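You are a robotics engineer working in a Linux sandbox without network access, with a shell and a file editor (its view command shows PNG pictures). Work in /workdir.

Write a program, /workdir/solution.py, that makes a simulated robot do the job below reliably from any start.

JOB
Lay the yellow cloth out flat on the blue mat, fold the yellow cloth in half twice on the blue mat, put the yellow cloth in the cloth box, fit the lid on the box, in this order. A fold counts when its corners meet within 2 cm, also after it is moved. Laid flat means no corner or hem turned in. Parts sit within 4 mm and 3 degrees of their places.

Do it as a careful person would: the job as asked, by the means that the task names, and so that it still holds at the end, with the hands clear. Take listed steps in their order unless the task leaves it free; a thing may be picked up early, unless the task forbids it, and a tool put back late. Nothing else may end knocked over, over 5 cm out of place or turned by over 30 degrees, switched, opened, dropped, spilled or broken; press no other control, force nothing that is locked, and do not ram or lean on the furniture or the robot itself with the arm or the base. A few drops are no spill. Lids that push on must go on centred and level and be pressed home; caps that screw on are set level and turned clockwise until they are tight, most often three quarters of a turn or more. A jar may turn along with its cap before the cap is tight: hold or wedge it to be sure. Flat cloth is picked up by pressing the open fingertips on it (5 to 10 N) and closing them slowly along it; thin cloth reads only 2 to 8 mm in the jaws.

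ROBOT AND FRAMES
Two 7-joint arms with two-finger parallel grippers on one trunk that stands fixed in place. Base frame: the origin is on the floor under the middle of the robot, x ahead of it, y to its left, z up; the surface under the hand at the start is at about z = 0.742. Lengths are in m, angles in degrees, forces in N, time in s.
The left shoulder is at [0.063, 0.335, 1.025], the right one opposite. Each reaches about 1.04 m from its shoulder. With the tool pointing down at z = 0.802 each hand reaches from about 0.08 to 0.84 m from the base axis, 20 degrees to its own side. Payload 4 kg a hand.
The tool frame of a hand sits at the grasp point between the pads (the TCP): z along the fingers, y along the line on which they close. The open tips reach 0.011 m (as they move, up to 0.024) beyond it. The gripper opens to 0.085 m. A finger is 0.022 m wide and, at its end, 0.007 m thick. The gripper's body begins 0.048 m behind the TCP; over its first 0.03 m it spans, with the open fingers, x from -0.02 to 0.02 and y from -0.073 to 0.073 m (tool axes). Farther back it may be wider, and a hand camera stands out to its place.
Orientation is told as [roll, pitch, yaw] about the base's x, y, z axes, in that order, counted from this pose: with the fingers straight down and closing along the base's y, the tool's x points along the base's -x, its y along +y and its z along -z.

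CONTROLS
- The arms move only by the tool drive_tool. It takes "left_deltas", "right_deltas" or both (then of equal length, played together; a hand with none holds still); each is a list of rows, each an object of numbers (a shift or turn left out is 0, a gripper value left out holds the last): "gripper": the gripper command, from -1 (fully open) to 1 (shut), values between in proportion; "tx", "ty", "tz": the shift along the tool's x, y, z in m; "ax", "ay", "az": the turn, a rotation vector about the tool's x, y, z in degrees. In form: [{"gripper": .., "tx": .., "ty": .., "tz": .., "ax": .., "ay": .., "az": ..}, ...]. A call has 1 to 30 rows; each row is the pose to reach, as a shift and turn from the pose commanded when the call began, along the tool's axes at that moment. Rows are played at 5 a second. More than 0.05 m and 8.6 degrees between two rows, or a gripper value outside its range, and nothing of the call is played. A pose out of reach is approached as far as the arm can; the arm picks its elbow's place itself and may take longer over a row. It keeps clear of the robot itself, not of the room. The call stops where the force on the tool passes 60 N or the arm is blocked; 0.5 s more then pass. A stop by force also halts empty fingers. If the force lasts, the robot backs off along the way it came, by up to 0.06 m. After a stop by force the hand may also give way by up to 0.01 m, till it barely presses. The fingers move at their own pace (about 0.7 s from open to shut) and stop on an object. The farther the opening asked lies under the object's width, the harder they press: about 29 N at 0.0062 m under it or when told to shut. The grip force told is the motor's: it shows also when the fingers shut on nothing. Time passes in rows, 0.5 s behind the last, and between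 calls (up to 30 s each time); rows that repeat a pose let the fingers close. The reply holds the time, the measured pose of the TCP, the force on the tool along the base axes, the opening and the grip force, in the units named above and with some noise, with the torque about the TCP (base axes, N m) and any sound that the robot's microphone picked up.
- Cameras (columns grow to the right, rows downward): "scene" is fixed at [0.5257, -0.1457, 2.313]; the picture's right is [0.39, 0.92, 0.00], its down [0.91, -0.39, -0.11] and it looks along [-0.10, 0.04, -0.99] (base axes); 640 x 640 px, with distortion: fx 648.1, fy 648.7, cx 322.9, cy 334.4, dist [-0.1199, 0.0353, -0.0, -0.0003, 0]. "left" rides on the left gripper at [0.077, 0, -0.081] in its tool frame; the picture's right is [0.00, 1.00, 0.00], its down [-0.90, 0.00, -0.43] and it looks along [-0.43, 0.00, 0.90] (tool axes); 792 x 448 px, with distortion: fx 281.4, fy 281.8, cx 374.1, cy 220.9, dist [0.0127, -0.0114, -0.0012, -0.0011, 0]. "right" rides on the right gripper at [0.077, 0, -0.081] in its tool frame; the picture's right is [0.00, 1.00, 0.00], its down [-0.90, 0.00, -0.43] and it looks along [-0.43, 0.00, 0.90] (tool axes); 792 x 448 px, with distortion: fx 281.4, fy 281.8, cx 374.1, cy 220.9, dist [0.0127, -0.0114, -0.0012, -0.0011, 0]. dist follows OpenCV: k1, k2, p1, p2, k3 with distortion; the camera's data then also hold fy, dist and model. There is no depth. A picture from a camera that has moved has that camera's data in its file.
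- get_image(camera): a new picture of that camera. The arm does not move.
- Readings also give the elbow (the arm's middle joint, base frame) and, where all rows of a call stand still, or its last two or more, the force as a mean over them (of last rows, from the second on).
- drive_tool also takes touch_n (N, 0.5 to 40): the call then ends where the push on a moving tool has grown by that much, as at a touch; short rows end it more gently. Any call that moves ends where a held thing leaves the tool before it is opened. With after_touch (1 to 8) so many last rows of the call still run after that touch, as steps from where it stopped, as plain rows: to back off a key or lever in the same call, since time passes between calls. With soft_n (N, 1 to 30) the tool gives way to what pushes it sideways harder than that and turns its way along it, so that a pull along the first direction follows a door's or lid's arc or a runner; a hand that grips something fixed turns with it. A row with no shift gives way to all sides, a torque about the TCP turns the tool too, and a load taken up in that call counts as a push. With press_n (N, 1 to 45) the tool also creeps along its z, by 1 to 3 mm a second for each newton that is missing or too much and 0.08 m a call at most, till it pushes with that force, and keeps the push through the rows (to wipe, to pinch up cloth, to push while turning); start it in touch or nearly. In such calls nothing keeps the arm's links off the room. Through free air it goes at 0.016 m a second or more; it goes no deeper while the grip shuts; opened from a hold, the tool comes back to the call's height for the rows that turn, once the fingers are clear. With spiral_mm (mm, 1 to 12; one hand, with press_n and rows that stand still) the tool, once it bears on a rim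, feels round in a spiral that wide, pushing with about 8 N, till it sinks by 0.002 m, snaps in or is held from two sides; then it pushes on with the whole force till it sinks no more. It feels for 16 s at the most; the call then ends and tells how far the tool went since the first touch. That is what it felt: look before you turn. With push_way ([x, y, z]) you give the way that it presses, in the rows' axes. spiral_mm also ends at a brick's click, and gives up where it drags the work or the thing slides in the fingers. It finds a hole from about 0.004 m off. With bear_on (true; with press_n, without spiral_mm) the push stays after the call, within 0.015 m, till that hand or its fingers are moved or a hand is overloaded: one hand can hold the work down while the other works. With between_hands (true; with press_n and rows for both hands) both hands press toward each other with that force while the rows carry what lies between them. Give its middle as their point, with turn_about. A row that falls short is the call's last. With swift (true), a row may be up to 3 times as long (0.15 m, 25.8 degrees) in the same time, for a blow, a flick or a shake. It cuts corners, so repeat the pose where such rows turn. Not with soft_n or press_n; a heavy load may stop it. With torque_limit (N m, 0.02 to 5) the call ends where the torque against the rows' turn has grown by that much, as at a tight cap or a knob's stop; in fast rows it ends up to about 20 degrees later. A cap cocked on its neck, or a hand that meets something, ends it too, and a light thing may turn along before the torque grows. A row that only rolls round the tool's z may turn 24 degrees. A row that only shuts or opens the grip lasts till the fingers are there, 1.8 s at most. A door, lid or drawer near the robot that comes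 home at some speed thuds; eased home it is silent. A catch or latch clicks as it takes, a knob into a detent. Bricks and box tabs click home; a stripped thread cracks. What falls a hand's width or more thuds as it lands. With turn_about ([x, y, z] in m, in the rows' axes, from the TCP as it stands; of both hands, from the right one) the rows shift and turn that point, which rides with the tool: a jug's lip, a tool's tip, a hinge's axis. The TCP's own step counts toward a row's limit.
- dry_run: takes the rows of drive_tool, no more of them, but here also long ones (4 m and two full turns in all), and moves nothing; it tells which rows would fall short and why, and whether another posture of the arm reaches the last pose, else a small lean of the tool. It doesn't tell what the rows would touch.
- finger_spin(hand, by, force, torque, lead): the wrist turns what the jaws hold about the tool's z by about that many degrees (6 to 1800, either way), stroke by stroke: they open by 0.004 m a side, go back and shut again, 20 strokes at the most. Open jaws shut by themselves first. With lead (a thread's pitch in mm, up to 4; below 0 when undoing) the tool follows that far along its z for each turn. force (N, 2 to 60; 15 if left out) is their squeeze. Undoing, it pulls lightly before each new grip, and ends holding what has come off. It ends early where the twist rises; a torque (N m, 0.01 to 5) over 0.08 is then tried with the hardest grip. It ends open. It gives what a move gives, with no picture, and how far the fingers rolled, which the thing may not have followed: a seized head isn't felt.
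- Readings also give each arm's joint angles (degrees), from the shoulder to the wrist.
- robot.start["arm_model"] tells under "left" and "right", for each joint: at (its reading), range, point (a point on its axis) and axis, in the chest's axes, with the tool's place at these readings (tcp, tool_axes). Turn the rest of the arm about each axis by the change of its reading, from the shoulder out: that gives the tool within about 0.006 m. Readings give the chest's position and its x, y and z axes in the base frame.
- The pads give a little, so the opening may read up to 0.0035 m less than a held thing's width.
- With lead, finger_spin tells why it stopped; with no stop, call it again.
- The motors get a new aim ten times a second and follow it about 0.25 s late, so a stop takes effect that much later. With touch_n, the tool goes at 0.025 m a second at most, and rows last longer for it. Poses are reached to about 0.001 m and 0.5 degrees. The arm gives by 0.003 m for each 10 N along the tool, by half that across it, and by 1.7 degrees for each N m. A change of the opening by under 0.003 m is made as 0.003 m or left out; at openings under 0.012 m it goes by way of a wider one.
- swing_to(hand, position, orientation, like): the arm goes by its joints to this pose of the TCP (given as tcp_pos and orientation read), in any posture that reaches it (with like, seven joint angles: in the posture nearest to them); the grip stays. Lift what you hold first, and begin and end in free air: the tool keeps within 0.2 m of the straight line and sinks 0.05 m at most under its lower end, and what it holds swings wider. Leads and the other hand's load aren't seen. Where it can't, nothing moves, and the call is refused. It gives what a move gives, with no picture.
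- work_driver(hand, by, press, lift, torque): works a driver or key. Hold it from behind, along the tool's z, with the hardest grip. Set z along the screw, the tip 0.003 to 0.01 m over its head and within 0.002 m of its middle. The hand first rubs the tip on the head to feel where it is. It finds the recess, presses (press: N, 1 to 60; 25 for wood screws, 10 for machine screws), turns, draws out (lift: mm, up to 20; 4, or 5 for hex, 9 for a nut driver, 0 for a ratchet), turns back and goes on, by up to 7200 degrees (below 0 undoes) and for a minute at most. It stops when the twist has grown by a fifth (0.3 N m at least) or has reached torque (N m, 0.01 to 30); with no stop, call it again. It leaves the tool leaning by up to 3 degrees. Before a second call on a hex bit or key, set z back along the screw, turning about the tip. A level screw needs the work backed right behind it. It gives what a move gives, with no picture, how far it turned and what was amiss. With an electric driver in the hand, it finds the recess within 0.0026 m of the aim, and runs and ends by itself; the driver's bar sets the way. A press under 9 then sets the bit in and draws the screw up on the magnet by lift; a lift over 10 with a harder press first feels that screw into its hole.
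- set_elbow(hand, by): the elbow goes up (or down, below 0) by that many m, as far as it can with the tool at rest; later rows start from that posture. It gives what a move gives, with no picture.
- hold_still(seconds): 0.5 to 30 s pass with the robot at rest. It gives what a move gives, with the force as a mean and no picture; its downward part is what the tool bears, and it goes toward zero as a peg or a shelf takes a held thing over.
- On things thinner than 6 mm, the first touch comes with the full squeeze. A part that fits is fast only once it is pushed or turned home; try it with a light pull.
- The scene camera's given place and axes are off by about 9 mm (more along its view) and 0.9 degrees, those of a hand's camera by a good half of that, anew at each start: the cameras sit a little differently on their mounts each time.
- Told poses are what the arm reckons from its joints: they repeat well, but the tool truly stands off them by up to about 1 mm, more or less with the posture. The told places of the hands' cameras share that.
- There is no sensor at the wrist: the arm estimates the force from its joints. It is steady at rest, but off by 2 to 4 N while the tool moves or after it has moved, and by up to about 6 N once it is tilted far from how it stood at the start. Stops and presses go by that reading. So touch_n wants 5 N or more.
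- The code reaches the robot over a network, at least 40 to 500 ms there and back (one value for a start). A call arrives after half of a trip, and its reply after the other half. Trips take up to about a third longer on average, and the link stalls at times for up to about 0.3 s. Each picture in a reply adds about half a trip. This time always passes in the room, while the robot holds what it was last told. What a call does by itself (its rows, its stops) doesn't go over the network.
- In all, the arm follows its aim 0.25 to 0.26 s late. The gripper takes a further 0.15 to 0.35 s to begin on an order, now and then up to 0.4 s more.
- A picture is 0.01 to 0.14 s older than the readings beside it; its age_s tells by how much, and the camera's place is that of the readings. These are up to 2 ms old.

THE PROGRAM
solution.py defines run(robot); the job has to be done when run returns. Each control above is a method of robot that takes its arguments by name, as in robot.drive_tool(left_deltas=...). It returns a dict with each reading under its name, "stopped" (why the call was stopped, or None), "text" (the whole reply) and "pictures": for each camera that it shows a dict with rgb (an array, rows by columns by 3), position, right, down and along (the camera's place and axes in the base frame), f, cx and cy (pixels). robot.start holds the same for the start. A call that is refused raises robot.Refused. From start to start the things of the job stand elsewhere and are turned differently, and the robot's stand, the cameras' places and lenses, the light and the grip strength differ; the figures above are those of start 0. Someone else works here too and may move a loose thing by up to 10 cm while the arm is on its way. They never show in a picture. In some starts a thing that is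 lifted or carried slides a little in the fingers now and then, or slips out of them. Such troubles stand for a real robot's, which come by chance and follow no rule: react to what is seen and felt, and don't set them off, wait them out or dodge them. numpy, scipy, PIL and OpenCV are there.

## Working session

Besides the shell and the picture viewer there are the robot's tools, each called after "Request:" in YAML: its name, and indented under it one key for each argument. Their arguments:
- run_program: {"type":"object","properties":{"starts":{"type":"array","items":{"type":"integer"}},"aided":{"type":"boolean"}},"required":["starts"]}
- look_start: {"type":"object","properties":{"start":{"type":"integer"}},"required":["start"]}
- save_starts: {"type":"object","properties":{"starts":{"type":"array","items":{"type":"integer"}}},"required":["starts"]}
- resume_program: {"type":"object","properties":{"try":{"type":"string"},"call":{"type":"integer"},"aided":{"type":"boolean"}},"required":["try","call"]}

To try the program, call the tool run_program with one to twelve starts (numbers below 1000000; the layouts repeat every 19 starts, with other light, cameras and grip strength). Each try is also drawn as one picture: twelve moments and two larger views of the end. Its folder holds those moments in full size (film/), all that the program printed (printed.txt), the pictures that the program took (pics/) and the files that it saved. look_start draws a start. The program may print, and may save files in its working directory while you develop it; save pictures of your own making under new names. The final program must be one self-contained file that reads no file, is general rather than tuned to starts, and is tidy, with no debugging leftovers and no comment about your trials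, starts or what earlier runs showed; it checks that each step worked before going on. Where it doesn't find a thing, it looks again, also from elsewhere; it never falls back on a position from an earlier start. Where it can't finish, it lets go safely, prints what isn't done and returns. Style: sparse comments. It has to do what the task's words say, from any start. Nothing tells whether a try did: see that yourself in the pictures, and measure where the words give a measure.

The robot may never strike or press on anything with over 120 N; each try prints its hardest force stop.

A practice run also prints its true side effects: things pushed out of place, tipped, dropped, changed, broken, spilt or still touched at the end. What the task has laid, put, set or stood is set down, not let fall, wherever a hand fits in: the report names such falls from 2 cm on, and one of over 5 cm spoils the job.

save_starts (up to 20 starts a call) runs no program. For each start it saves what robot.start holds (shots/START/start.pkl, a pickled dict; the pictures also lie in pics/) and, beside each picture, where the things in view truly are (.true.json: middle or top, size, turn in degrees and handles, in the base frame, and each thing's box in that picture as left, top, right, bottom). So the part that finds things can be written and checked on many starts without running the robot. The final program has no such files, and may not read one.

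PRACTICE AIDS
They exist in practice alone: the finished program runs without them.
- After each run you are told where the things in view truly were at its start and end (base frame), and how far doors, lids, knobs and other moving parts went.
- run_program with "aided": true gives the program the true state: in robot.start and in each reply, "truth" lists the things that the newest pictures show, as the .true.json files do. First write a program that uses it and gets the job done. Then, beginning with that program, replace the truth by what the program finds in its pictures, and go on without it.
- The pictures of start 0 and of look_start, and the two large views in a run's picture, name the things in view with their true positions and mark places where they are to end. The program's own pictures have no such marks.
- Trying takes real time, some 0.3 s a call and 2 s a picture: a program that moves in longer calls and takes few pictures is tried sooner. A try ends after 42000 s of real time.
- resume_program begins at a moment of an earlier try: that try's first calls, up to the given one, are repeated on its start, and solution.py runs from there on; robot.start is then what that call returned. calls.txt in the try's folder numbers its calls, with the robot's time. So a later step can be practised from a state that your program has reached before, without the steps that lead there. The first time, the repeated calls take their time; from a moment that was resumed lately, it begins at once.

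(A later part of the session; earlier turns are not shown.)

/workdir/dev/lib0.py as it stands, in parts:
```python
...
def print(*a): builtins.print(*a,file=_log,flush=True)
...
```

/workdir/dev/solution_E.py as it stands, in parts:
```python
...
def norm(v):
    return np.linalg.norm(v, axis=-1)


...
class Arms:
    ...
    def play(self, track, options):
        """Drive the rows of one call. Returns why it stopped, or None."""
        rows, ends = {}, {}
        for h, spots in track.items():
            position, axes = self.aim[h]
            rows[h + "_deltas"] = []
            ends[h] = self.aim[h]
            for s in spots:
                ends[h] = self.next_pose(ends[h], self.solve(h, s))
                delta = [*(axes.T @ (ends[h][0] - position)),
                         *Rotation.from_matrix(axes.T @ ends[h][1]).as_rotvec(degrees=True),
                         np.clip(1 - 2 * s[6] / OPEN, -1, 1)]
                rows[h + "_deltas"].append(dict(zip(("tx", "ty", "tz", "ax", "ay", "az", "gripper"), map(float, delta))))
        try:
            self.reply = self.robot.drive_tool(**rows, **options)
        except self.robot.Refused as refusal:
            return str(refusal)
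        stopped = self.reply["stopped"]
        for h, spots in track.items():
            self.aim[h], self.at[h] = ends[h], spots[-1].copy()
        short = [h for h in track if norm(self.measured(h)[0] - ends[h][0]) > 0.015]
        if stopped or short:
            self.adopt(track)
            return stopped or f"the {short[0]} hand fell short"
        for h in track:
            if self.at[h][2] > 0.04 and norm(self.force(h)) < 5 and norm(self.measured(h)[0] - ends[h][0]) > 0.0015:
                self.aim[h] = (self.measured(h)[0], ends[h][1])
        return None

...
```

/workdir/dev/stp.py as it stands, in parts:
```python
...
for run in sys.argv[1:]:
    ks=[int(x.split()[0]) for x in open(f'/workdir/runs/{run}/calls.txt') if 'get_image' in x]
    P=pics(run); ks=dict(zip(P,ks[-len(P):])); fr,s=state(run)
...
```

Request:
run_program:
  starts: [136,137,138,139,140,141,142,143,144,145]

```text
start 136: the program ran to its end; ended at 521 s after 251 calls; force stops 0; side effects: none; picture: runs/107_start136/film.png
truly, at the start (base frame, m): yellow cloth middle [0.557, -0.044, 0.762], its own corners [[0.52, -0.025, 0.743], [0.468, -0.076, 0.762], [0.552, -0.115, 0.748], [0.678, 0.067, 0.744]], 22% lying open; cloth box top [0.505, -0.383, 0.746], turned -97.0 degrees; box lid middle [0.71, 0.291, 0.761], turned 74.0 degrees; cloth box middle [0.505, -0.383, 0.764], turned -97.0 degrees
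truly, at the end (base frame, m): yellow cloth middle [0.515, -0.387, 0.749], its own corners [[0.448, -0.296, 0.747], [0.451, -0.29, 0.749], [0.446, -0.286, 0.748], [0.448, -0.287, 0.747]], 25% lying open; blue mat top [0.593, -0.047, 0.742], turned 173.0 degrees; cloth box top [0.505, -0.383, 0.746], turned -97.0 degrees; box lid middle [0.506, -0.383, 0.799], turned 83.0 degrees; cloth box middle [0.505, -0.383, 0.764], turned -97.0 degrees; flanged steel tube middle [0.635, 0.604, 0.77], turned -97.0 degrees; short steel stub middle [0.555, 0.608, 0.758], turned -97.0 degrees; small copper blank middle [0.736, 0.573, 0.77], turned -7.0 degrees; flanged steel tube middle [0.574, 0.682, 0.77], turned -97.0 degrees; bronze bellows middle [0.654, 0.677, 0.777], turned -97.0 degrees; small copper blank middle [0.741, 0.617, 0.77], turned -7.0 degrees; large steel blank middle [0.746, 0.661, 0.777], turned -7.0 degrees

start 137: the program ran to its end; ended at 1711 s after 666 calls; force stops 0; side effects: none; picture: runs/107_start137/film.png
truly, at the start (base frame, m): yellow cloth middle [0.494, -0.106, 0.762], its own corners [[0.462, -0.06, 0.744], [0.386, -0.131, 0.75], [0.467, -0.173, 0.743], [0.639, -0.023, 0.743]], 27% lying open; blue mat top [0.572, -0.089, 0.742], turned 177.0 degrees; cloth box top [0.509, -0.431, 0.746], turned -93.0 degrees; box lid middle [0.579, 0.255, 0.761], turned 173.0 degrees; cloth box middle [0.509, -0.431, 0.764], turned -93.0 degrees
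truly, at the end (base frame, m): yellow cloth middle [0.509, -0.423, 0.749], its own corners [[0.43, -0.334, 0.752], [0.429, -0.334, 0.751], [0.426, -0.335, 0.747], [0.429, -0.34, 0.746]], 25% lying open; blue mat top [0.572, -0.089, 0.742], turned 177.0 degrees; cloth box top [0.509, -0.431, 0.746], turned -93.0 degrees; box lid middle [0.509, -0.429, 0.799], turned 177.0 degrees; cloth box middle [0.509, -0.431, 0.764], turned -93.0 degrees; flanged steel tube middle [0.567, 0.563, 0.77], turned -93.0 degrees; short steel stub middle [0.487, 0.561, 0.758], turned -93.0 degrees; small copper blank middle [0.67, 0.54, 0.77], turned -3.0 degrees; flanged steel tube middle [0.501, 0.636, 0.77], turned -93.0 degrees; bronze bellows middle [0.581, 0.637, 0.777], turned -93.0 degrees; small copper blank middle [0.672, 0.584, 0.77], turned -3.0 degrees; large steel blank middle [0.674, 0.628, 0.777], turned -3.0 degrees

start 138: the program ran to its end; ended at 903 s after 449 calls; force stops 0; side effects: none; picture: runs/107_start138/film.png
truly, at the start (base frame, m): yellow cloth middle [0.586, 0.03, 0.761], its own corners [[0.542, 0.056, 0.743], [0.5, -0.036, 0.754], [0.602, -0.052, 0.743], [0.661, 0.177, 0.743]], 33% lying open; blue mat top [0.526, 0.081, 0.742], turned -173.0 degrees; cloth box top [0.521, -0.266, 0.746], turned -83.0 degrees; box lid middle [0.477, 0.416, 0.761], turned -56.0 degrees; cloth box middle [0.521, -0.266, 0.764], turned -83.0 degrees
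truly, at the end (base frame, m): yellow cloth middle [0.515, -0.259, 0.749], its own corners [[0.42, -0.192, 0.747], [0.422, -0.184, 0.749], [0.414, -0.186, 0.75], [0.422, -0.189, 0.751]], 27% lying open; blue mat top [0.526, 0.081, 0.742], turned -173.0 degrees; cloth box top [0.521, -0.266, 0.746], turned -83.0 degrees; box lid middle [0.522, -0.267, 0.799], turned -83.0 degrees; cloth box middle [0.521, -0.266, 0.764], turned -83.0 degrees; flanged steel tube middle [0.41, 0.723, 0.77], turned -83.0 degrees; short steel stub middle [0.332, 0.708, 0.758], turned -83.0 degrees; small copper blank middle [0.516, 0.718, 0.77], turned 7.0 degrees; flanged steel tube middle [0.332, 0.784, 0.77], turned -83.0 degrees; bronze bellows middle [0.411, 0.799, 0.777], turned -83.0 degrees; small copper blank middle [0.51, 0.761, 0.77], turned 7.0 degrees; large steel blank middle [0.505, 0.805, 0.777], turned 7.0 degrees

start 139: the program ran to its end; ended at 703 s after 328 calls; force stops 0; side effects: none; picture: runs/107_start139/film.png
truly, at the start (base frame, m): yellow cloth middle [0.549, 0.107, 0.761], its own corners [[0.512, 0.133, 0.742], [0.448, 0.062, 0.752], [0.546, 0.023, 0.743], [0.656, 0.195, 0.743]], 29% lying open; blue mat top [0.567, 0.136, 0.742], turned -173.0 degrees; cloth box top [0.56, -0.212, 0.746], turned -83.0 degrees; box lid middle [0.563, 0.466, 0.761], turned 149.0 degrees; cloth box middle [0.56, -0.212, 0.764], turned -83.0 degrees
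truly, at the end (base frame, m): yellow cloth middle [0.56, -0.208, 0.749], its own corners [[0.474, -0.123, 0.747], [0.468, -0.123, 0.747], [0.469, -0.131, 0.75], [0.472, -0.146, 0.747]], 27% lying open; blue mat top [0.567, 0.136, 0.742], turned -173.0 degrees; cloth box top [0.56, -0.212, 0.746], turned -84.0 degrees; box lid middle [0.561, -0.209, 0.799], turned -174.0 degrees; cloth box middle [0.56, -0.212, 0.764], turned -84.0 degrees; flanged steel tube middle [0.457, 0.779, 0.77], turned -83.0 degrees; short steel stub middle [0.378, 0.765, 0.758], turned -83.0 degrees; small copper blank middle [0.562, 0.772, 0.77], turned 7.0 degrees; flanged steel tube middle [0.379, 0.84, 0.77], turned -83.0 degrees; bronze bellows middle [0.458, 0.854, 0.777], turned -83.0 degrees; small copper blank middle [0.557, 0.816, 0.77], turned 7.0 degrees; large steel blank middle [0.552, 0.86, 0.777], turned 6.0 degrees

start 140: the program ran to its end; ended at 456 s after 253 calls; force stops 0; side effects: none; picture: runs/107_start140/film.png
truly, at the start (base frame, m): yellow cloth middle [0.402, -0.094, 0.76], its own corners [[0.37, -0.073, 0.743], [0.302, -0.135, 0.757], [0.418, -0.166, 0.743], [0.466, 0.047, 0.743]], 29% lying open; blue mat top [0.456, -0.074, 0.742], turned -177.0 degrees; cloth box top [0.43, -0.42, 0.746], turned -87.0 degrees; box lid middle [0.505, 0.264, 0.761], turned 142.0 degrees; cloth box middle [0.43, -0.42, 0.764], turned -87.0 degrees
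truly, at the end (base frame, m): yellow cloth middle [0.424, -0.435, 0.749], its own corners [[0.329, -0.361, 0.753], [0.336, -0.359, 0.747], [0.336, -0.356, 0.748], [0.331, -0.358, 0.751]], 25% lying open; blue mat top [0.456, -0.074, 0.742], turned -177.0 degrees; cloth box top [0.43, -0.42, 0.746], turned -87.0 degrees; box lid middle [0.431, -0.421, 0.799], turned -176.0 degrees; cloth box middle [0.43, -0.42, 0.764], turned -87.0 degrees; flanged steel tube middle [0.381, 0.574, 0.77], turned -87.0 degrees; short steel stub middle [0.302, 0.564, 0.758], turned -87.0 degrees; small copper blank middle [0.486, 0.562, 0.77], turned 3.0 degrees; flanged steel tube middle [0.307, 0.64, 0.77], turned -87.0 degrees; small copper blank middle [0.483, 0.606, 0.77], turned 3.0 degrees; bronze bellows middle [0.387, 0.649, 0.777], turned -87.0 degrees; large steel blank middle [0.481, 0.65, 0.777], turned 3.0 degrees

start 141: the program ran to its end; ended at 1190 s after 618 calls; force stops 0; side effects: none; picture: runs/107_start141/film.png
truly, at the start (base frame, m): yellow cloth middle [0.378, -0.008, 0.762], its own corners [[0.351, 0.022, 0.742], [0.291, -0.063, 0.745], [0.365, -0.087, 0.743], [0.484, 0.103, 0.743]], 26% lying open; blue mat top [0.446, 0.025, 0.742], turned -177.0 degrees; cloth box top [0.419, -0.322, 0.746], turned -87.0 degrees; box lid middle [0.429, 0.371, 0.761], turned -14.0 degrees; cloth box middle [0.419, -0.322, 0.764], turned -87.0 degrees
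truly, at the end (base frame, m): yellow cloth middle [0.42, -0.314, 0.749], its own corners [[0.336, -0.232, 0.754], [0.331, -0.238, 0.747], [0.333, -0.234, 0.749], [0.334, -0.23, 0.753]], 26% lying open; blue mat top [0.446, 0.025, 0.742], turned -177.0 degrees; cloth box top [0.419, -0.322, 0.746], turned -87.0 degrees; box lid middle [0.419, -0.321, 0.799], turned 3.0 degrees; cloth box middle [0.419, -0.322, 0.764], turned -87.0 degrees; flanged steel tube middle [0.374, 0.673, 0.77], turned -87.0 degrees; short steel stub middle [0.294, 0.663, 0.758], turned -87.0 degrees; small copper blank middle [0.478, 0.661, 0.77], turned 3.0 degrees; flanged steel tube middle [0.3, 0.739, 0.77], turned -87.0 degrees; small copper blank middle [0.476, 0.705, 0.77], turned 3.0 degrees; large steel blank middle [0.473, 0.749, 0.777], turned 3.0 degrees

start 142: the program ran to its end; ended at 595 s after 309 calls; force stops 0; side effects: none; picture: runs/107_start142/film.png
truly, at the start (base frame, m): yellow cloth middle [0.618, 0.098, 0.761], its own corners [[0.58, 0.123, 0.743], [0.517, 0.055, 0.752], [0.611, 0.02, 0.743], [0.758, 0.184, 0.743]], 25% lying open; blue mat top [0.644, 0.049, 0.742], turned -175.0 degrees; cloth box top [0.627, -0.298, 0.746], turned -85.0 degrees; box lid middle [0.669, 0.429, 0.761], turned -168.0 degrees; cloth box middle [0.627, -0.298, 0.764], turned -85.0 degrees
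truly, at the end (base frame, m): yellow cloth middle [0.624, -0.29, 0.749], its own corners [[0.532, -0.212, 0.749], [0.534, -0.215, 0.747], [0.532, -0.212, 0.752], [0.536, -0.211, 0.749]], 25% lying open; blue mat top [0.644, 0.049, 0.742], turned -175.0 degrees; cloth box top [0.627, -0.298, 0.746], turned -85.0 degrees; box lid middle [0.629, -0.298, 0.799], turned -175.0 degrees; cloth box middle [0.627, -0.298, 0.764], turned -85.0 degrees; flanged steel tube middle [0.552, 0.695, 0.77], turned -85.0 degrees; short steel stub middle [0.473, 0.683, 0.758], turned -85.0 degrees; small copper blank middle [0.657, 0.686, 0.77], turned 5.0 degrees; flanged steel tube middle [0.476, 0.759, 0.77], turned -85.0 degrees; small copper blank middle [0.653, 0.73, 0.77], turned 5.0 degrees; bronze bellows middle [0.555, 0.77, 0.777], turned -85.0 degrees; large steel blank middle [0.649, 0.773, 0.777], turned 5.0 degrees

start 143: the program ran to its end; ended at 440 s after 235 calls; force stops 0; side effects: none; picture: runs/107_start143/film.png
truly, at the start (base frame, m): yellow cloth middle [0.454, 0.008, 0.759], its own corners [[0.424, 0.048, 0.742], [0.358, -0.033, 0.751], [0.498, -0.059, 0.747], [0.517, 0.138, 0.746]], 31% lying open; blue mat top [0.461, -0.048, 0.742], turned -176.0 degrees; cloth box top [0.436, -0.394, 0.746], turned -86.0 degrees; box lid middle [0.404, 0.31, 0.761], turned -125.0 degrees; cloth box middle [0.436, -0.394, 0.764], turned -86.0 degrees
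truly, at the end (base frame, m): yellow cloth middle [0.435, -0.41, 0.749], its own corners [[0.344, -0.334, 0.752], [0.346, -0.334, 0.747], [0.344, -0.329, 0.748], [0.345, -0.329, 0.749]], 25% lying open; blue mat top [0.461, -0.048, 0.742], turned -176.0 degrees; cloth box top [0.436, -0.394, 0.746], turned -86.0 degrees; box lid middle [0.438, -0.393, 0.799], turned -86.0 degrees; cloth box middle [0.436, -0.394, 0.764], turned -86.0 degrees; flanged steel tube middle [0.384, 0.6, 0.77], turned -86.0 degrees; short steel stub middle [0.304, 0.59, 0.758], turned -86.0 degrees; small copper blank middle [0.488, 0.588, 0.77], turned 4.0 degrees; small copper blank middle [0.486, 0.632, 0.77], turned 4.0 degrees; bronze bellows middle [0.389, 0.675, 0.777], turned -86.0 degrees; large steel blank middle [0.483, 0.676, 0.777], turned 4.0 degrees

start 144: the program ran to its end; ended at 814 s after 350 calls; force stops 0; side effects: none; picture: runs/107_start144/film.png
truly, at the start (base frame, m): yellow cloth middle [0.54, -0.019, 0.762], its own corners [[0.499, -0.015, 0.743], [0.465, -0.084, 0.748], [0.551, -0.105, 0.748], [0.639, 0.129, 0.743]], 26% lying open; blue mat top [0.531, -0.002, 0.742], turned -178.0 degrees; cloth box top [0.498, -0.348, 0.746], turned -88.0 degrees; box lid middle [0.465, 0.425, 0.761], turned -106.0 degrees; cloth box middle [0.498, -0.348, 0.764], turned -88.0 degrees
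truly, at the end (base frame, m): yellow cloth middle [0.496, -0.34, 0.748], its own corners [[0.409, -0.257, 0.747], [0.408, -0.262, 0.747], [0.41, -0.26, 0.75], [0.407, -0.259, 0.747]], 25% lying open; blue mat top [0.531, -0.002, 0.742], turned -178.0 degrees; cloth box top [0.498, -0.348, 0.746], turned -88.0 degrees; box lid middle [0.501, -0.346, 0.799], turned -88.0 degrees; cloth box middle [0.498, -0.348, 0.764], turned -88.0 degrees; flanged steel tube middle [0.469, 0.647, 0.77], turned -88.0 degrees; short steel stub middle [0.389, 0.639, 0.758], turned -88.0 degrees; small copper blank middle [0.573, 0.633, 0.77], turned 2.0 degrees; flanged steel tube middle [0.396, 0.714, 0.77], turned -88.0 degrees; bronze bellows middle [0.476, 0.722, 0.777], turned -88.0 degrees; small copper blank middle [0.571, 0.677, 0.77], turned 2.0 degrees; large steel blank middle [0.57, 0.721, 0.777], turned 2.0 degrees

start 145: the program ran to its end; ended at 2081 s after 960 calls; force stops 0; side effects: none; picture: runs/107_start145/film.png
truly, at the start (base frame, m): yellow cloth middle [0.636, 0.013, 0.762], its own corners [[0.592, 0.039, 0.743], [0.527, -0.019, 0.751], [0.628, -0.054, 0.743], [0.736, 0.151, 0.743]], 27% lying open; blue mat top [0.575, 0.044, 0.742], turned 178.0 degrees; cloth box top [0.514, -0.298, 0.746], turned -92.0 degrees; box lid middle [0.633, 0.344, 0.761], turned 72.0 degrees; cloth box middle [0.514, -0.298, 0.764], turned -92.0 degrees
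truly, at the end (base frame, m): yellow cloth middle [0.511, -0.289, 0.749], its own corners [[0.432, -0.205, 0.747], [0.444, -0.215, 0.749], [0.425, -0.202, 0.753], [0.434, -0.201, 0.752]], 26% lying open; blue mat top [0.575, 0.044, 0.742], turned 178.0 degrees; cloth box top [0.514, -0.298, 0.746], turned -92.0 degrees; box lid middle [0.515, -0.298, 0.799], turned 87.0 degrees; cloth box middle [0.514, -0.298, 0.764], turned -92.0 degrees; flanged steel tube middle [0.567, 0.696, 0.77], turned -92.0 degrees; short steel stub middle [0.487, 0.694, 0.758], turned -92.0 degrees; small copper blank middle [0.67, 0.674, 0.77], turned -2.0 degrees; flanged steel tube middle [0.5, 0.769, 0.77], turned -92.0 degrees; bronze bellows middle [0.58, 0.771, 0.777], turned -92.0 degrees; small copper blank middle [0.672, 0.717, 0.77], turned -2.0 degrees; large steel blank middle [0.674, 0.761, 0.777], turned -2.0 degrees
```

```bash
cd /workdir; python3 - <<'E'
import numpy as np
K={136:[[0.448,-0.296,0.747],[0.451,-0.29,0.749],[0.446,-0.286,0.748],[0.448,-0.287,0.747]],
137:[[0.43,-0.334,0.752],[0.429,-0.334,0.751],[0.426,-0.335,0.747],[0.429,-0.34,0.746]],
138:[[0.42,-0.192,0.747],[0.422,-0.184,0.749],[0.414,-0.186,0.75],[0.422,-0.189,0.751]],
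139:[[0.474,-0.123,0.747],[0.468,-0.123,0.747],[0.469,-0.131,0.75],[0.472,-0.146,0.747]],
140:[[0.329,-0.361,0.753],[0.336,-0.359,0.747],[0.336,-0.356,0.748],[0.331,-0.358,0.751]],
141:[[0.336,-0.232,0.754],[0.331,-0.238,0.747],[0.333,-0.234,0.749],[0.334,-0.23,0.753]],
142:[[0.532,-0.212,0.749],[0.534,-0.215,0.747],[0.532,-0.212,0.752],[0.536,-0.211,0.749]],
143:[[0.344,-0.334,0.752],[0.346,-0.334,0.747],[0.344,-0.329,0.748],[0.345,-0.329,0.749]],
144:[[0.409,-0.257,0.747],[0.408,-0.262,0.747],[0.41,-0.26,0.75],[0.407,-0.259,0.747]],
145:[[0.432,-0.205,0.747],[0.444,-0.215,0.749],[0.425,-0.202,0.753],[0.434,-0.201,0.752]]}
for k,c in K.items(): c=np.array(c); print(k, round(1000*np.linalg.norm(c[:,None]-c,axis=-1).max(),1))
E
cat runs/107_*/printed.txt; timeout 100 python3 dev/restate.py $(cd runs; ls -d 107_*); timeout 40 python3 dev/stag.py $(cd runs; ls -d 107_*) 2>&1 | grep " ap" | awk -F: '{a[$1]=a[$1]" | "$2} END{for(k in a) print k a[k]}' | sort
```

```text
136 10.2
137 8.5
138 9.0
139 23.3
140 9.9
141 10.5
142 6.2
143 6.4
144 5.1
145 23.4
107_start136 6 38 72 113 122F0 138F1 176F2
107_start137 23 38 72 114 135 166 200 219 239 261 281 290 301F0 317F1 351F2 407 418 451 471 491 512 521F0 537F1 583F2
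107_start138 16 38 73 93 102F0 118F1 156F2 181 192 225 245 254F0 270 292 301F0 317F1 366F2
107_start139 9 38 71 90 126 135 155 164F0 181F1 236F2
107_start140 7 38 74 96 105 116F0 132F1 178F2
107_start141 19 38 81 105 140 175 195 204F0 220F1 275F2 335 357 376 394 416 445 454 465F0 481F1 543F2
107_start142 6 38 73 93 102F0 118F1 170F2
107_start143 6 38 74 97 106F0 122F1 160F2
107_start144 8 38 79 102 126 135 157 166F0 226F2
107_start145 43 38 71 92 101F0 117F1 156F2 217 236 272 307 326 349 371 380 402 411 433 442 464 473 484 507 516 541 550 561 595 617 626 637 648 668 677 688 699 721 730 752 761 772 783F0 799F1 831F2
136 | 179 5,8 ap9 | 201 4,9 ap10
137 | 354 7,14 ap15 | 362 5,6 ap12 | 379 22,7 ap30 | 387 9,2 ap12 | 586 0,15 ap20 | 594 0,5 ap7 | 616 0,3 ap3
138 | 159 0,0 ap3 | 369 0,13 ap13 | 377 0,6 ap6 | 399 0,8 ap12
139 | 74 0,24 ap24 | 239 9,0 ap9 | 256 8,0 ap8 | 278 6,0 ap6
140 | 181 0,4 ap5 | 203 2,0 ap3
141 | 278 17,9 ap27 | 286 12,7 ap21 | 294 12,7 ap21 | 302 12,8 ap21 | 546 0,6 ap6 | 568 0,6 ap6
142 | 173 26,0 ap34 | 181 14,0 ap17 | 189 10,0 ap12 | 211 0,2 ap2
143 | 163 0,6 ap6 | 185 5,0 ap5
144 | 229 0,8 ap8 | 251 0,3 ap5
145 | 159 24,13 ap37 | 167 6,16 ap25 | 175 9,11 ap29 | 183 6,9 ap31 | 834 3,15 ap15 | 842 3,7 ap7 | 865 0,9 ap9
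```

View /workdir/loc/rng.png

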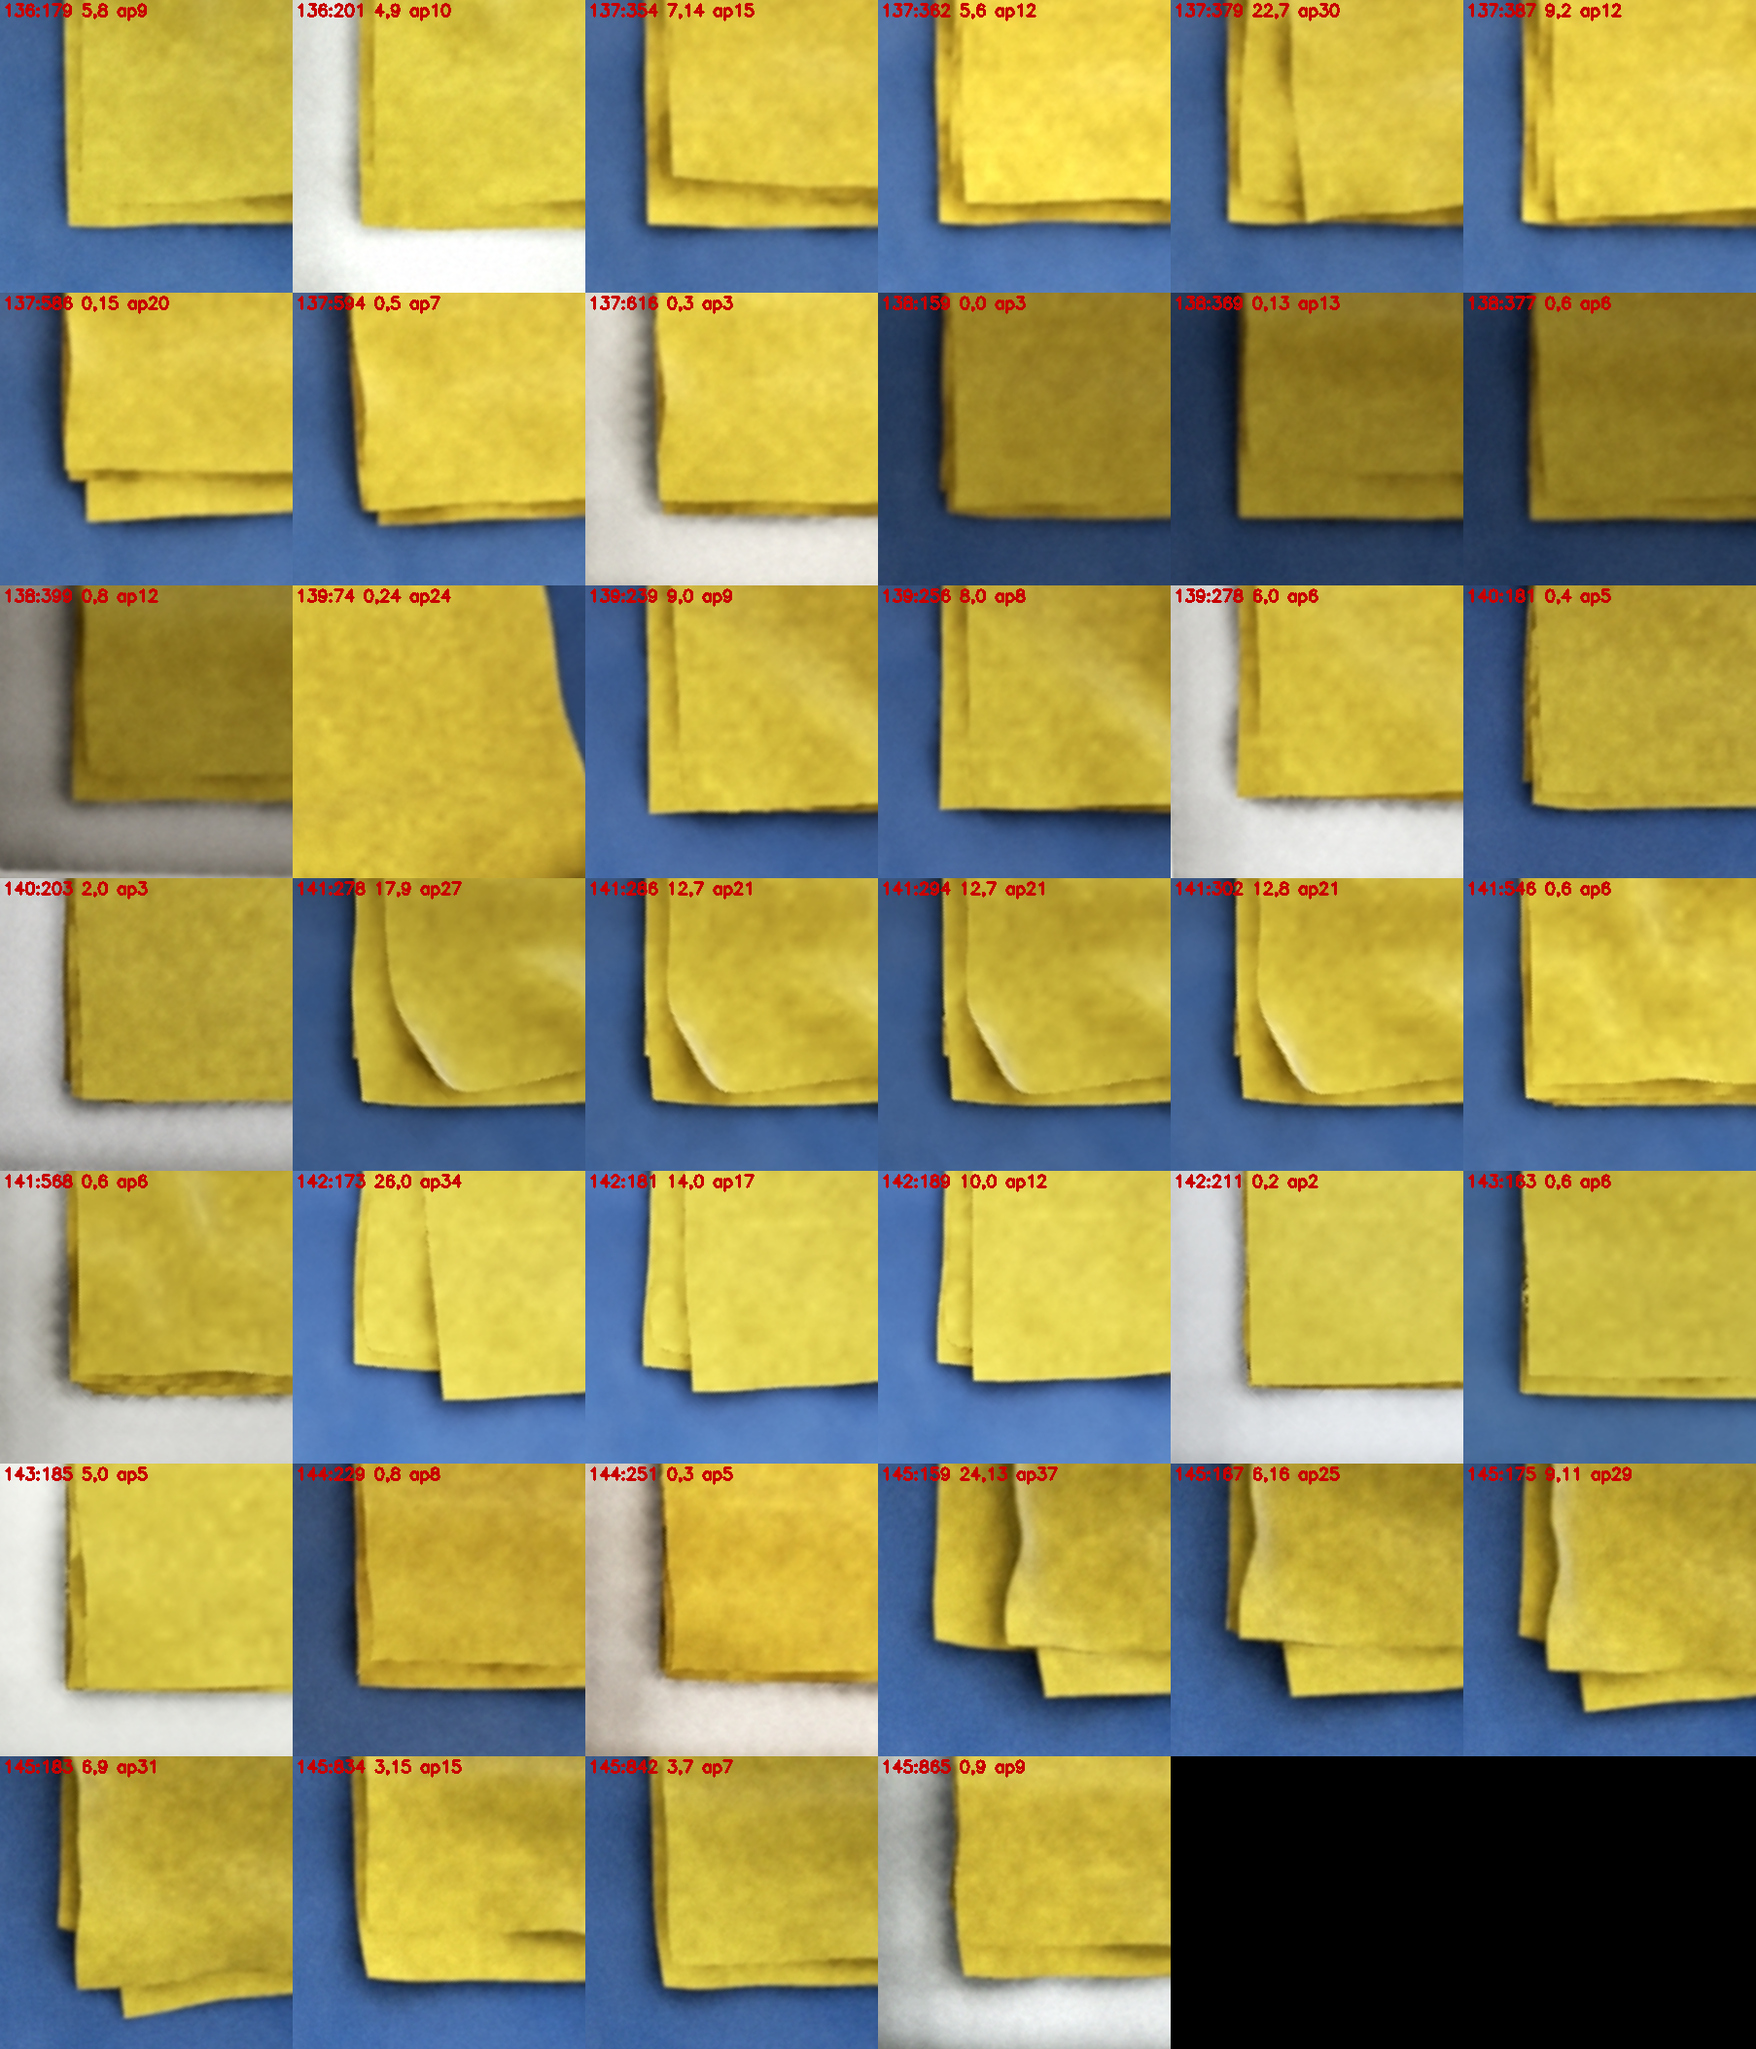

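```bash
cd /workdir; cat dev/stp.py; timeout 100 python3 dev/stp.py $(cd runs; ls -d 107_* 106_start126 105_start114) 2>&1 | cut -c1-420; cp loc/rng.png loc/stp.png; sed -n 181,280p runs/107_start139/calls.txt | tr '\n' ';' | sed 's/drive_tool/d/g; s/get_image/IMG/g'
```

```text
# strips seen in unaided runs
import sys; sys.path.insert(0,'/workdir/dev')
from restate import *
for run in sys.argv[1:]:
    ks=[int(x.split()[0]) for x in open(f'/workdir/runs/{run}/calls.txt') if 'get_image' in x]
    P=pics(run); ks=dict(zip(P,ks[-len(P):])); fr,s=state(run)
    S={b:a for a,b,t in surveys(run)}; hem=None
    for n in P:
        if n in S:
            sh=Shape([view(run,S[n]),view(run,n)]); hem=None; r=sh.rectangle()
            if sh.folded(1): out=heading(r.yaw); hem=r.centre-out*r.size[0]/2; print('\n',run[4:],ks[n],'F1',(r.size*1000).round(),round(sh.misfit(r)*1000),end=': ')
            elif sh.cover<0.29 and sh.misfit(r)<0.03: print('=> F2',sh.folded(2),(r.size*1000).round(),round(sh.misfit(r)*1000),end='')
        elif hem is not None and 'right' in n:
            v=view(run,n)
            if v.pose()[0][2]<0.16:
                try:
                    hem,st=Job.strips(v,hem,out); print(ks[n],(st*1000).round(1),'L%.0f'%(hem_length(v,hem,out)*1000),end=' | ')
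                except Exception as e: print(ks[n],e,end=' | ')

 start114 120 F1 [182. 356.] 6: 122 [0. 0. 0.] L358 | 129 [2.  1.5 1.8] L356 | 135 [4.5 7.  6.5] L354 | 137 [4.5 7.  6.5] L353 | => F2 True [182. 185.] 16=> F2 True [183. 182.] 20
 start126 117 F1 [182. 358.] 14: 119 [0. 0. 0.] L358 | 127 [0. 0. 0.] L356 | 134 [7.8 6.5 6.5] L352 | 140 [8.  7.5 7.5] L354 | 142 [8.3 7.5 7.5] L352 | => F2 True [192. 182.] 16
 start136 138 F1 [180. 356.] 7: 140 [0. 0. 0.] L358 | 147 [0.  1.5 1.8] L363 | 154 [9.5 6.5 5.8] L363 | 160 [10.   8.   6.5] L365 | 162 [10.   8.   6.5] L364 | => F2 True [180. 182.] 8
 start137 317 F1 [181. 357.] 7: 319 [0. 0. 0.] L355 | 326 [0. 0. 0.] L353 | 333 [8.8 7.8 5.5] L354 | 335 [8.8 7.5 5.5] L354 | => F2 True [183. 182.] 15=> F2 False [188. 162.] 17
 start137 537 F1 [182. 357.] 8: 539 [0. 0. 0.] L361 | 546 [2.8 0.  0. ] L357 | 553 [5.3 0.  0. ] L355 | 560 [6.3 4.5 7.8] L355 | 566 [7.8 8.3 9.5] L355 | 568 [8.  8.5 9.5] L355 | => F2 True [188. 177.] 12
 start138 118 F1 [183. 359.] 7: 120 [0. 0. 0.] L359 | 127 [6.5 6.  3.8] L356 | 133 [7.  6.5 5.5] L357 | 139 [7.5 7.  5.5] L357 | 141 [7.5 7.  5.3] L356 | => F2 True [182. 184.] 12=> F2 False [194. 186.] 25
 start138 317 F1 [182. 360.] 17: 319 [0. 0. 0.] L358 | 326 [4.8 4.  4.5] L357 | 332 [7.  6.8 6.3] L357 | 338 [6.8 6.5 6.5] L357 | 344 [6.8 6.8 6.8] L356 | 350 [6.8 7.  7.3] L357 | 352 [6.8 7.  7. ] L357 | => F2 True [183. 184.] 8
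 start139 181 F1 [181. 358.] 7: 183 [0. 0. 0.] L353 | 193 [0. 0. 0.] L353 | 203 [0. 0. 4.] L358 | 213 [7.5 5.  4.5] L357 | 219 [8.3 7.5 6.5] L358 | 221 [8.3 7.3 6.5] L357 | => F2 True [180. 187.] 9
 start140 132 F1 [184. 358.] 7: 134 [0. 0. 0.] L352 | 141 [0. 0. 0.] L355 | 148 [5.5 3.  0. ] L356 | 155 [6.  5.8 7. ] L355 | 161 [7.  7.8 8. ] L355 | 163 [6.5 7.5 8. ] L355 | => F2 True [182. 182.] 10
 start141 220 F1 [184. 358.] 9: 222 [0. 0. 1.] L359 | 229 [5.5 3.  6.8] L355 | 235 [6.8 5.5 9. ] L352 | 241 [7. 6. 9.] L353 | 247 [6.8 6.  9. ] L350 | 253 [7. 6. 9.] L352 | 259 [7. 7. 9.] L350 | 261 [7.3 6.3 9.5] L353 | => F2 True [187. 185.] 9
 start141 481 F1 [182. 356.] 6: 483 [0. 0. 0.] L365 | 490 [6.5 5.  5.3] L352 | 496 [7.  5.5 5.5] L352 | 502 [7.  5.3 5.8] L354 | 508 [7.8 6.5 6. ] L352 | 514 [7.5 6.5 6.3] L352 | 520 [8.  6.5 6. ] L353 | 526 [8.3 7.  6.3] L352 | 528 [8.3 6.8 5.8] L352 | => F2 True [180. 178.] 10
 start142 118 F1 [181. 357.] 6: 120 [0. 0. 0.] L363 | 130 [4.  3.5 3. ] L356 | 136 [5.5 5.5 4.5] L357 | 142 [5.5 5.5 5. ] L356 | 148 [6.5 6.5 5.5] L357 | 154 [7.  7.3 6. ] L358 | 156 [7.  7.5 5.8] L355 | => F2 True [183. 185.] 11
 start143 122 F1 [183. 358.] 14: 124 [0. 0. 0.] L360 | 131 [6.5 5.  4.3] L360 | 137 [7.5 6.5 5.8] L360 | 143 [8.5 8.3 6.5] L360 | 145 [8.3 8.5 6.5] L360 | => F2 True [179. 177.] 8=> F2 True [180. 182.] 7
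 start145 117 F1 [181. 359.] 11: 119 [0. 0. 0.] L347 | 127 [3.  2.8 5.5] L368 | 133 [5.  6.3 9. ] L370 | 140 [8.8 7.  8.8] L372 | 142 [8.5 7.  8.5] L370 | => F2 True [189. 190.] 16
 start145 799 F1 [178. 360.] 16: 801 [0. 0. 0.] L368 | 808 [4.5 4.5 5.3] L373 | 814 [6.5 7.5 7.5] L372 | 816 [6.5 7.5 7.5] L371 | => F2 True [180. 182.] 13
181 399.5 s IMG;182 402.1 s d;183 402.4 s IMG;184 407.1 s d;185 408.3 s d;186 410.2 s d;187 412.0 s d;188 414.4 s d;189 415.6 s d;190 417.6 s d;191 419.4 s d;192 420.9 s d;193 421.2 s IMG;194 423.6 s d;195 424.8 s d;196 426.8 s d;197 428.6 s d;198 431.1 s d;199 432.3 s d;200 434.2 s d;201 436.1 s d;202 437.5 s d;203 437.7 s IMG;204 440.2 s d;205 441.4 s d;206 443.4 s d;207 445.1 s d;208 448.3 s d;209 449.5 s d;210 451.4 s d;211 452.8 s d;212 455.0 s d;213 455.3 s IMG;214 457.2 s d;215 458.5 s d;216 460.4 s d;217 462.2 s d;218 463.7 s d;219 464.0 s IMG;220 467.8 s d;221 468.1 s IMG;222 468.6 s IMG;223 470.3 s d;224 471.2 s d;225 473.4 s d;226 475.3 s d;227 484.4 s d;228 486.3 s d;229 489.9 s d;230 493.1 s d;231 500.1 s d;232 504.3 s d;233 511.7 s d;234 513.6 s d;235 513.9 s IMG;236 514.4 s IMG;237 516.9 s d;238 519.4 s d;239 519.7 s IMG;240 522.9 s d;241 523.2 s IMG;242 528.5 s d;243 528.8 s IMG;244 530.9 s d;245 534.3 s d;246 535.3 s d;247 536.8 s d;248 539.5 s d;249 540.9 s d;250 541.8 s d;251 543.7 s d;252 546.4 s d;253 547.9 s d;254 549.1 s d;255 554.0 s d;256 554.3 s IMG;257 559.1 s d;258 559.4 s IMG;259 561.5 s d;260 564.9 s d;261 565.9 s d;262 567.4 s d;263 571.0 s d;264 572.4 s d;265 575.0 s d;266 577.8 s d;267 581.8 s d;268 588.6 s d;269 589.6 s d;270 591.4 s d;271 598.8 s d;272 600.3 s d;273 606.3 s d;274 606.6 s IMG;275 607.2 s IMG;276 608.6 s d;277 610.9 s d;278 611.1 s IMG;279 613.7 s d;280 616.6 s d;
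```

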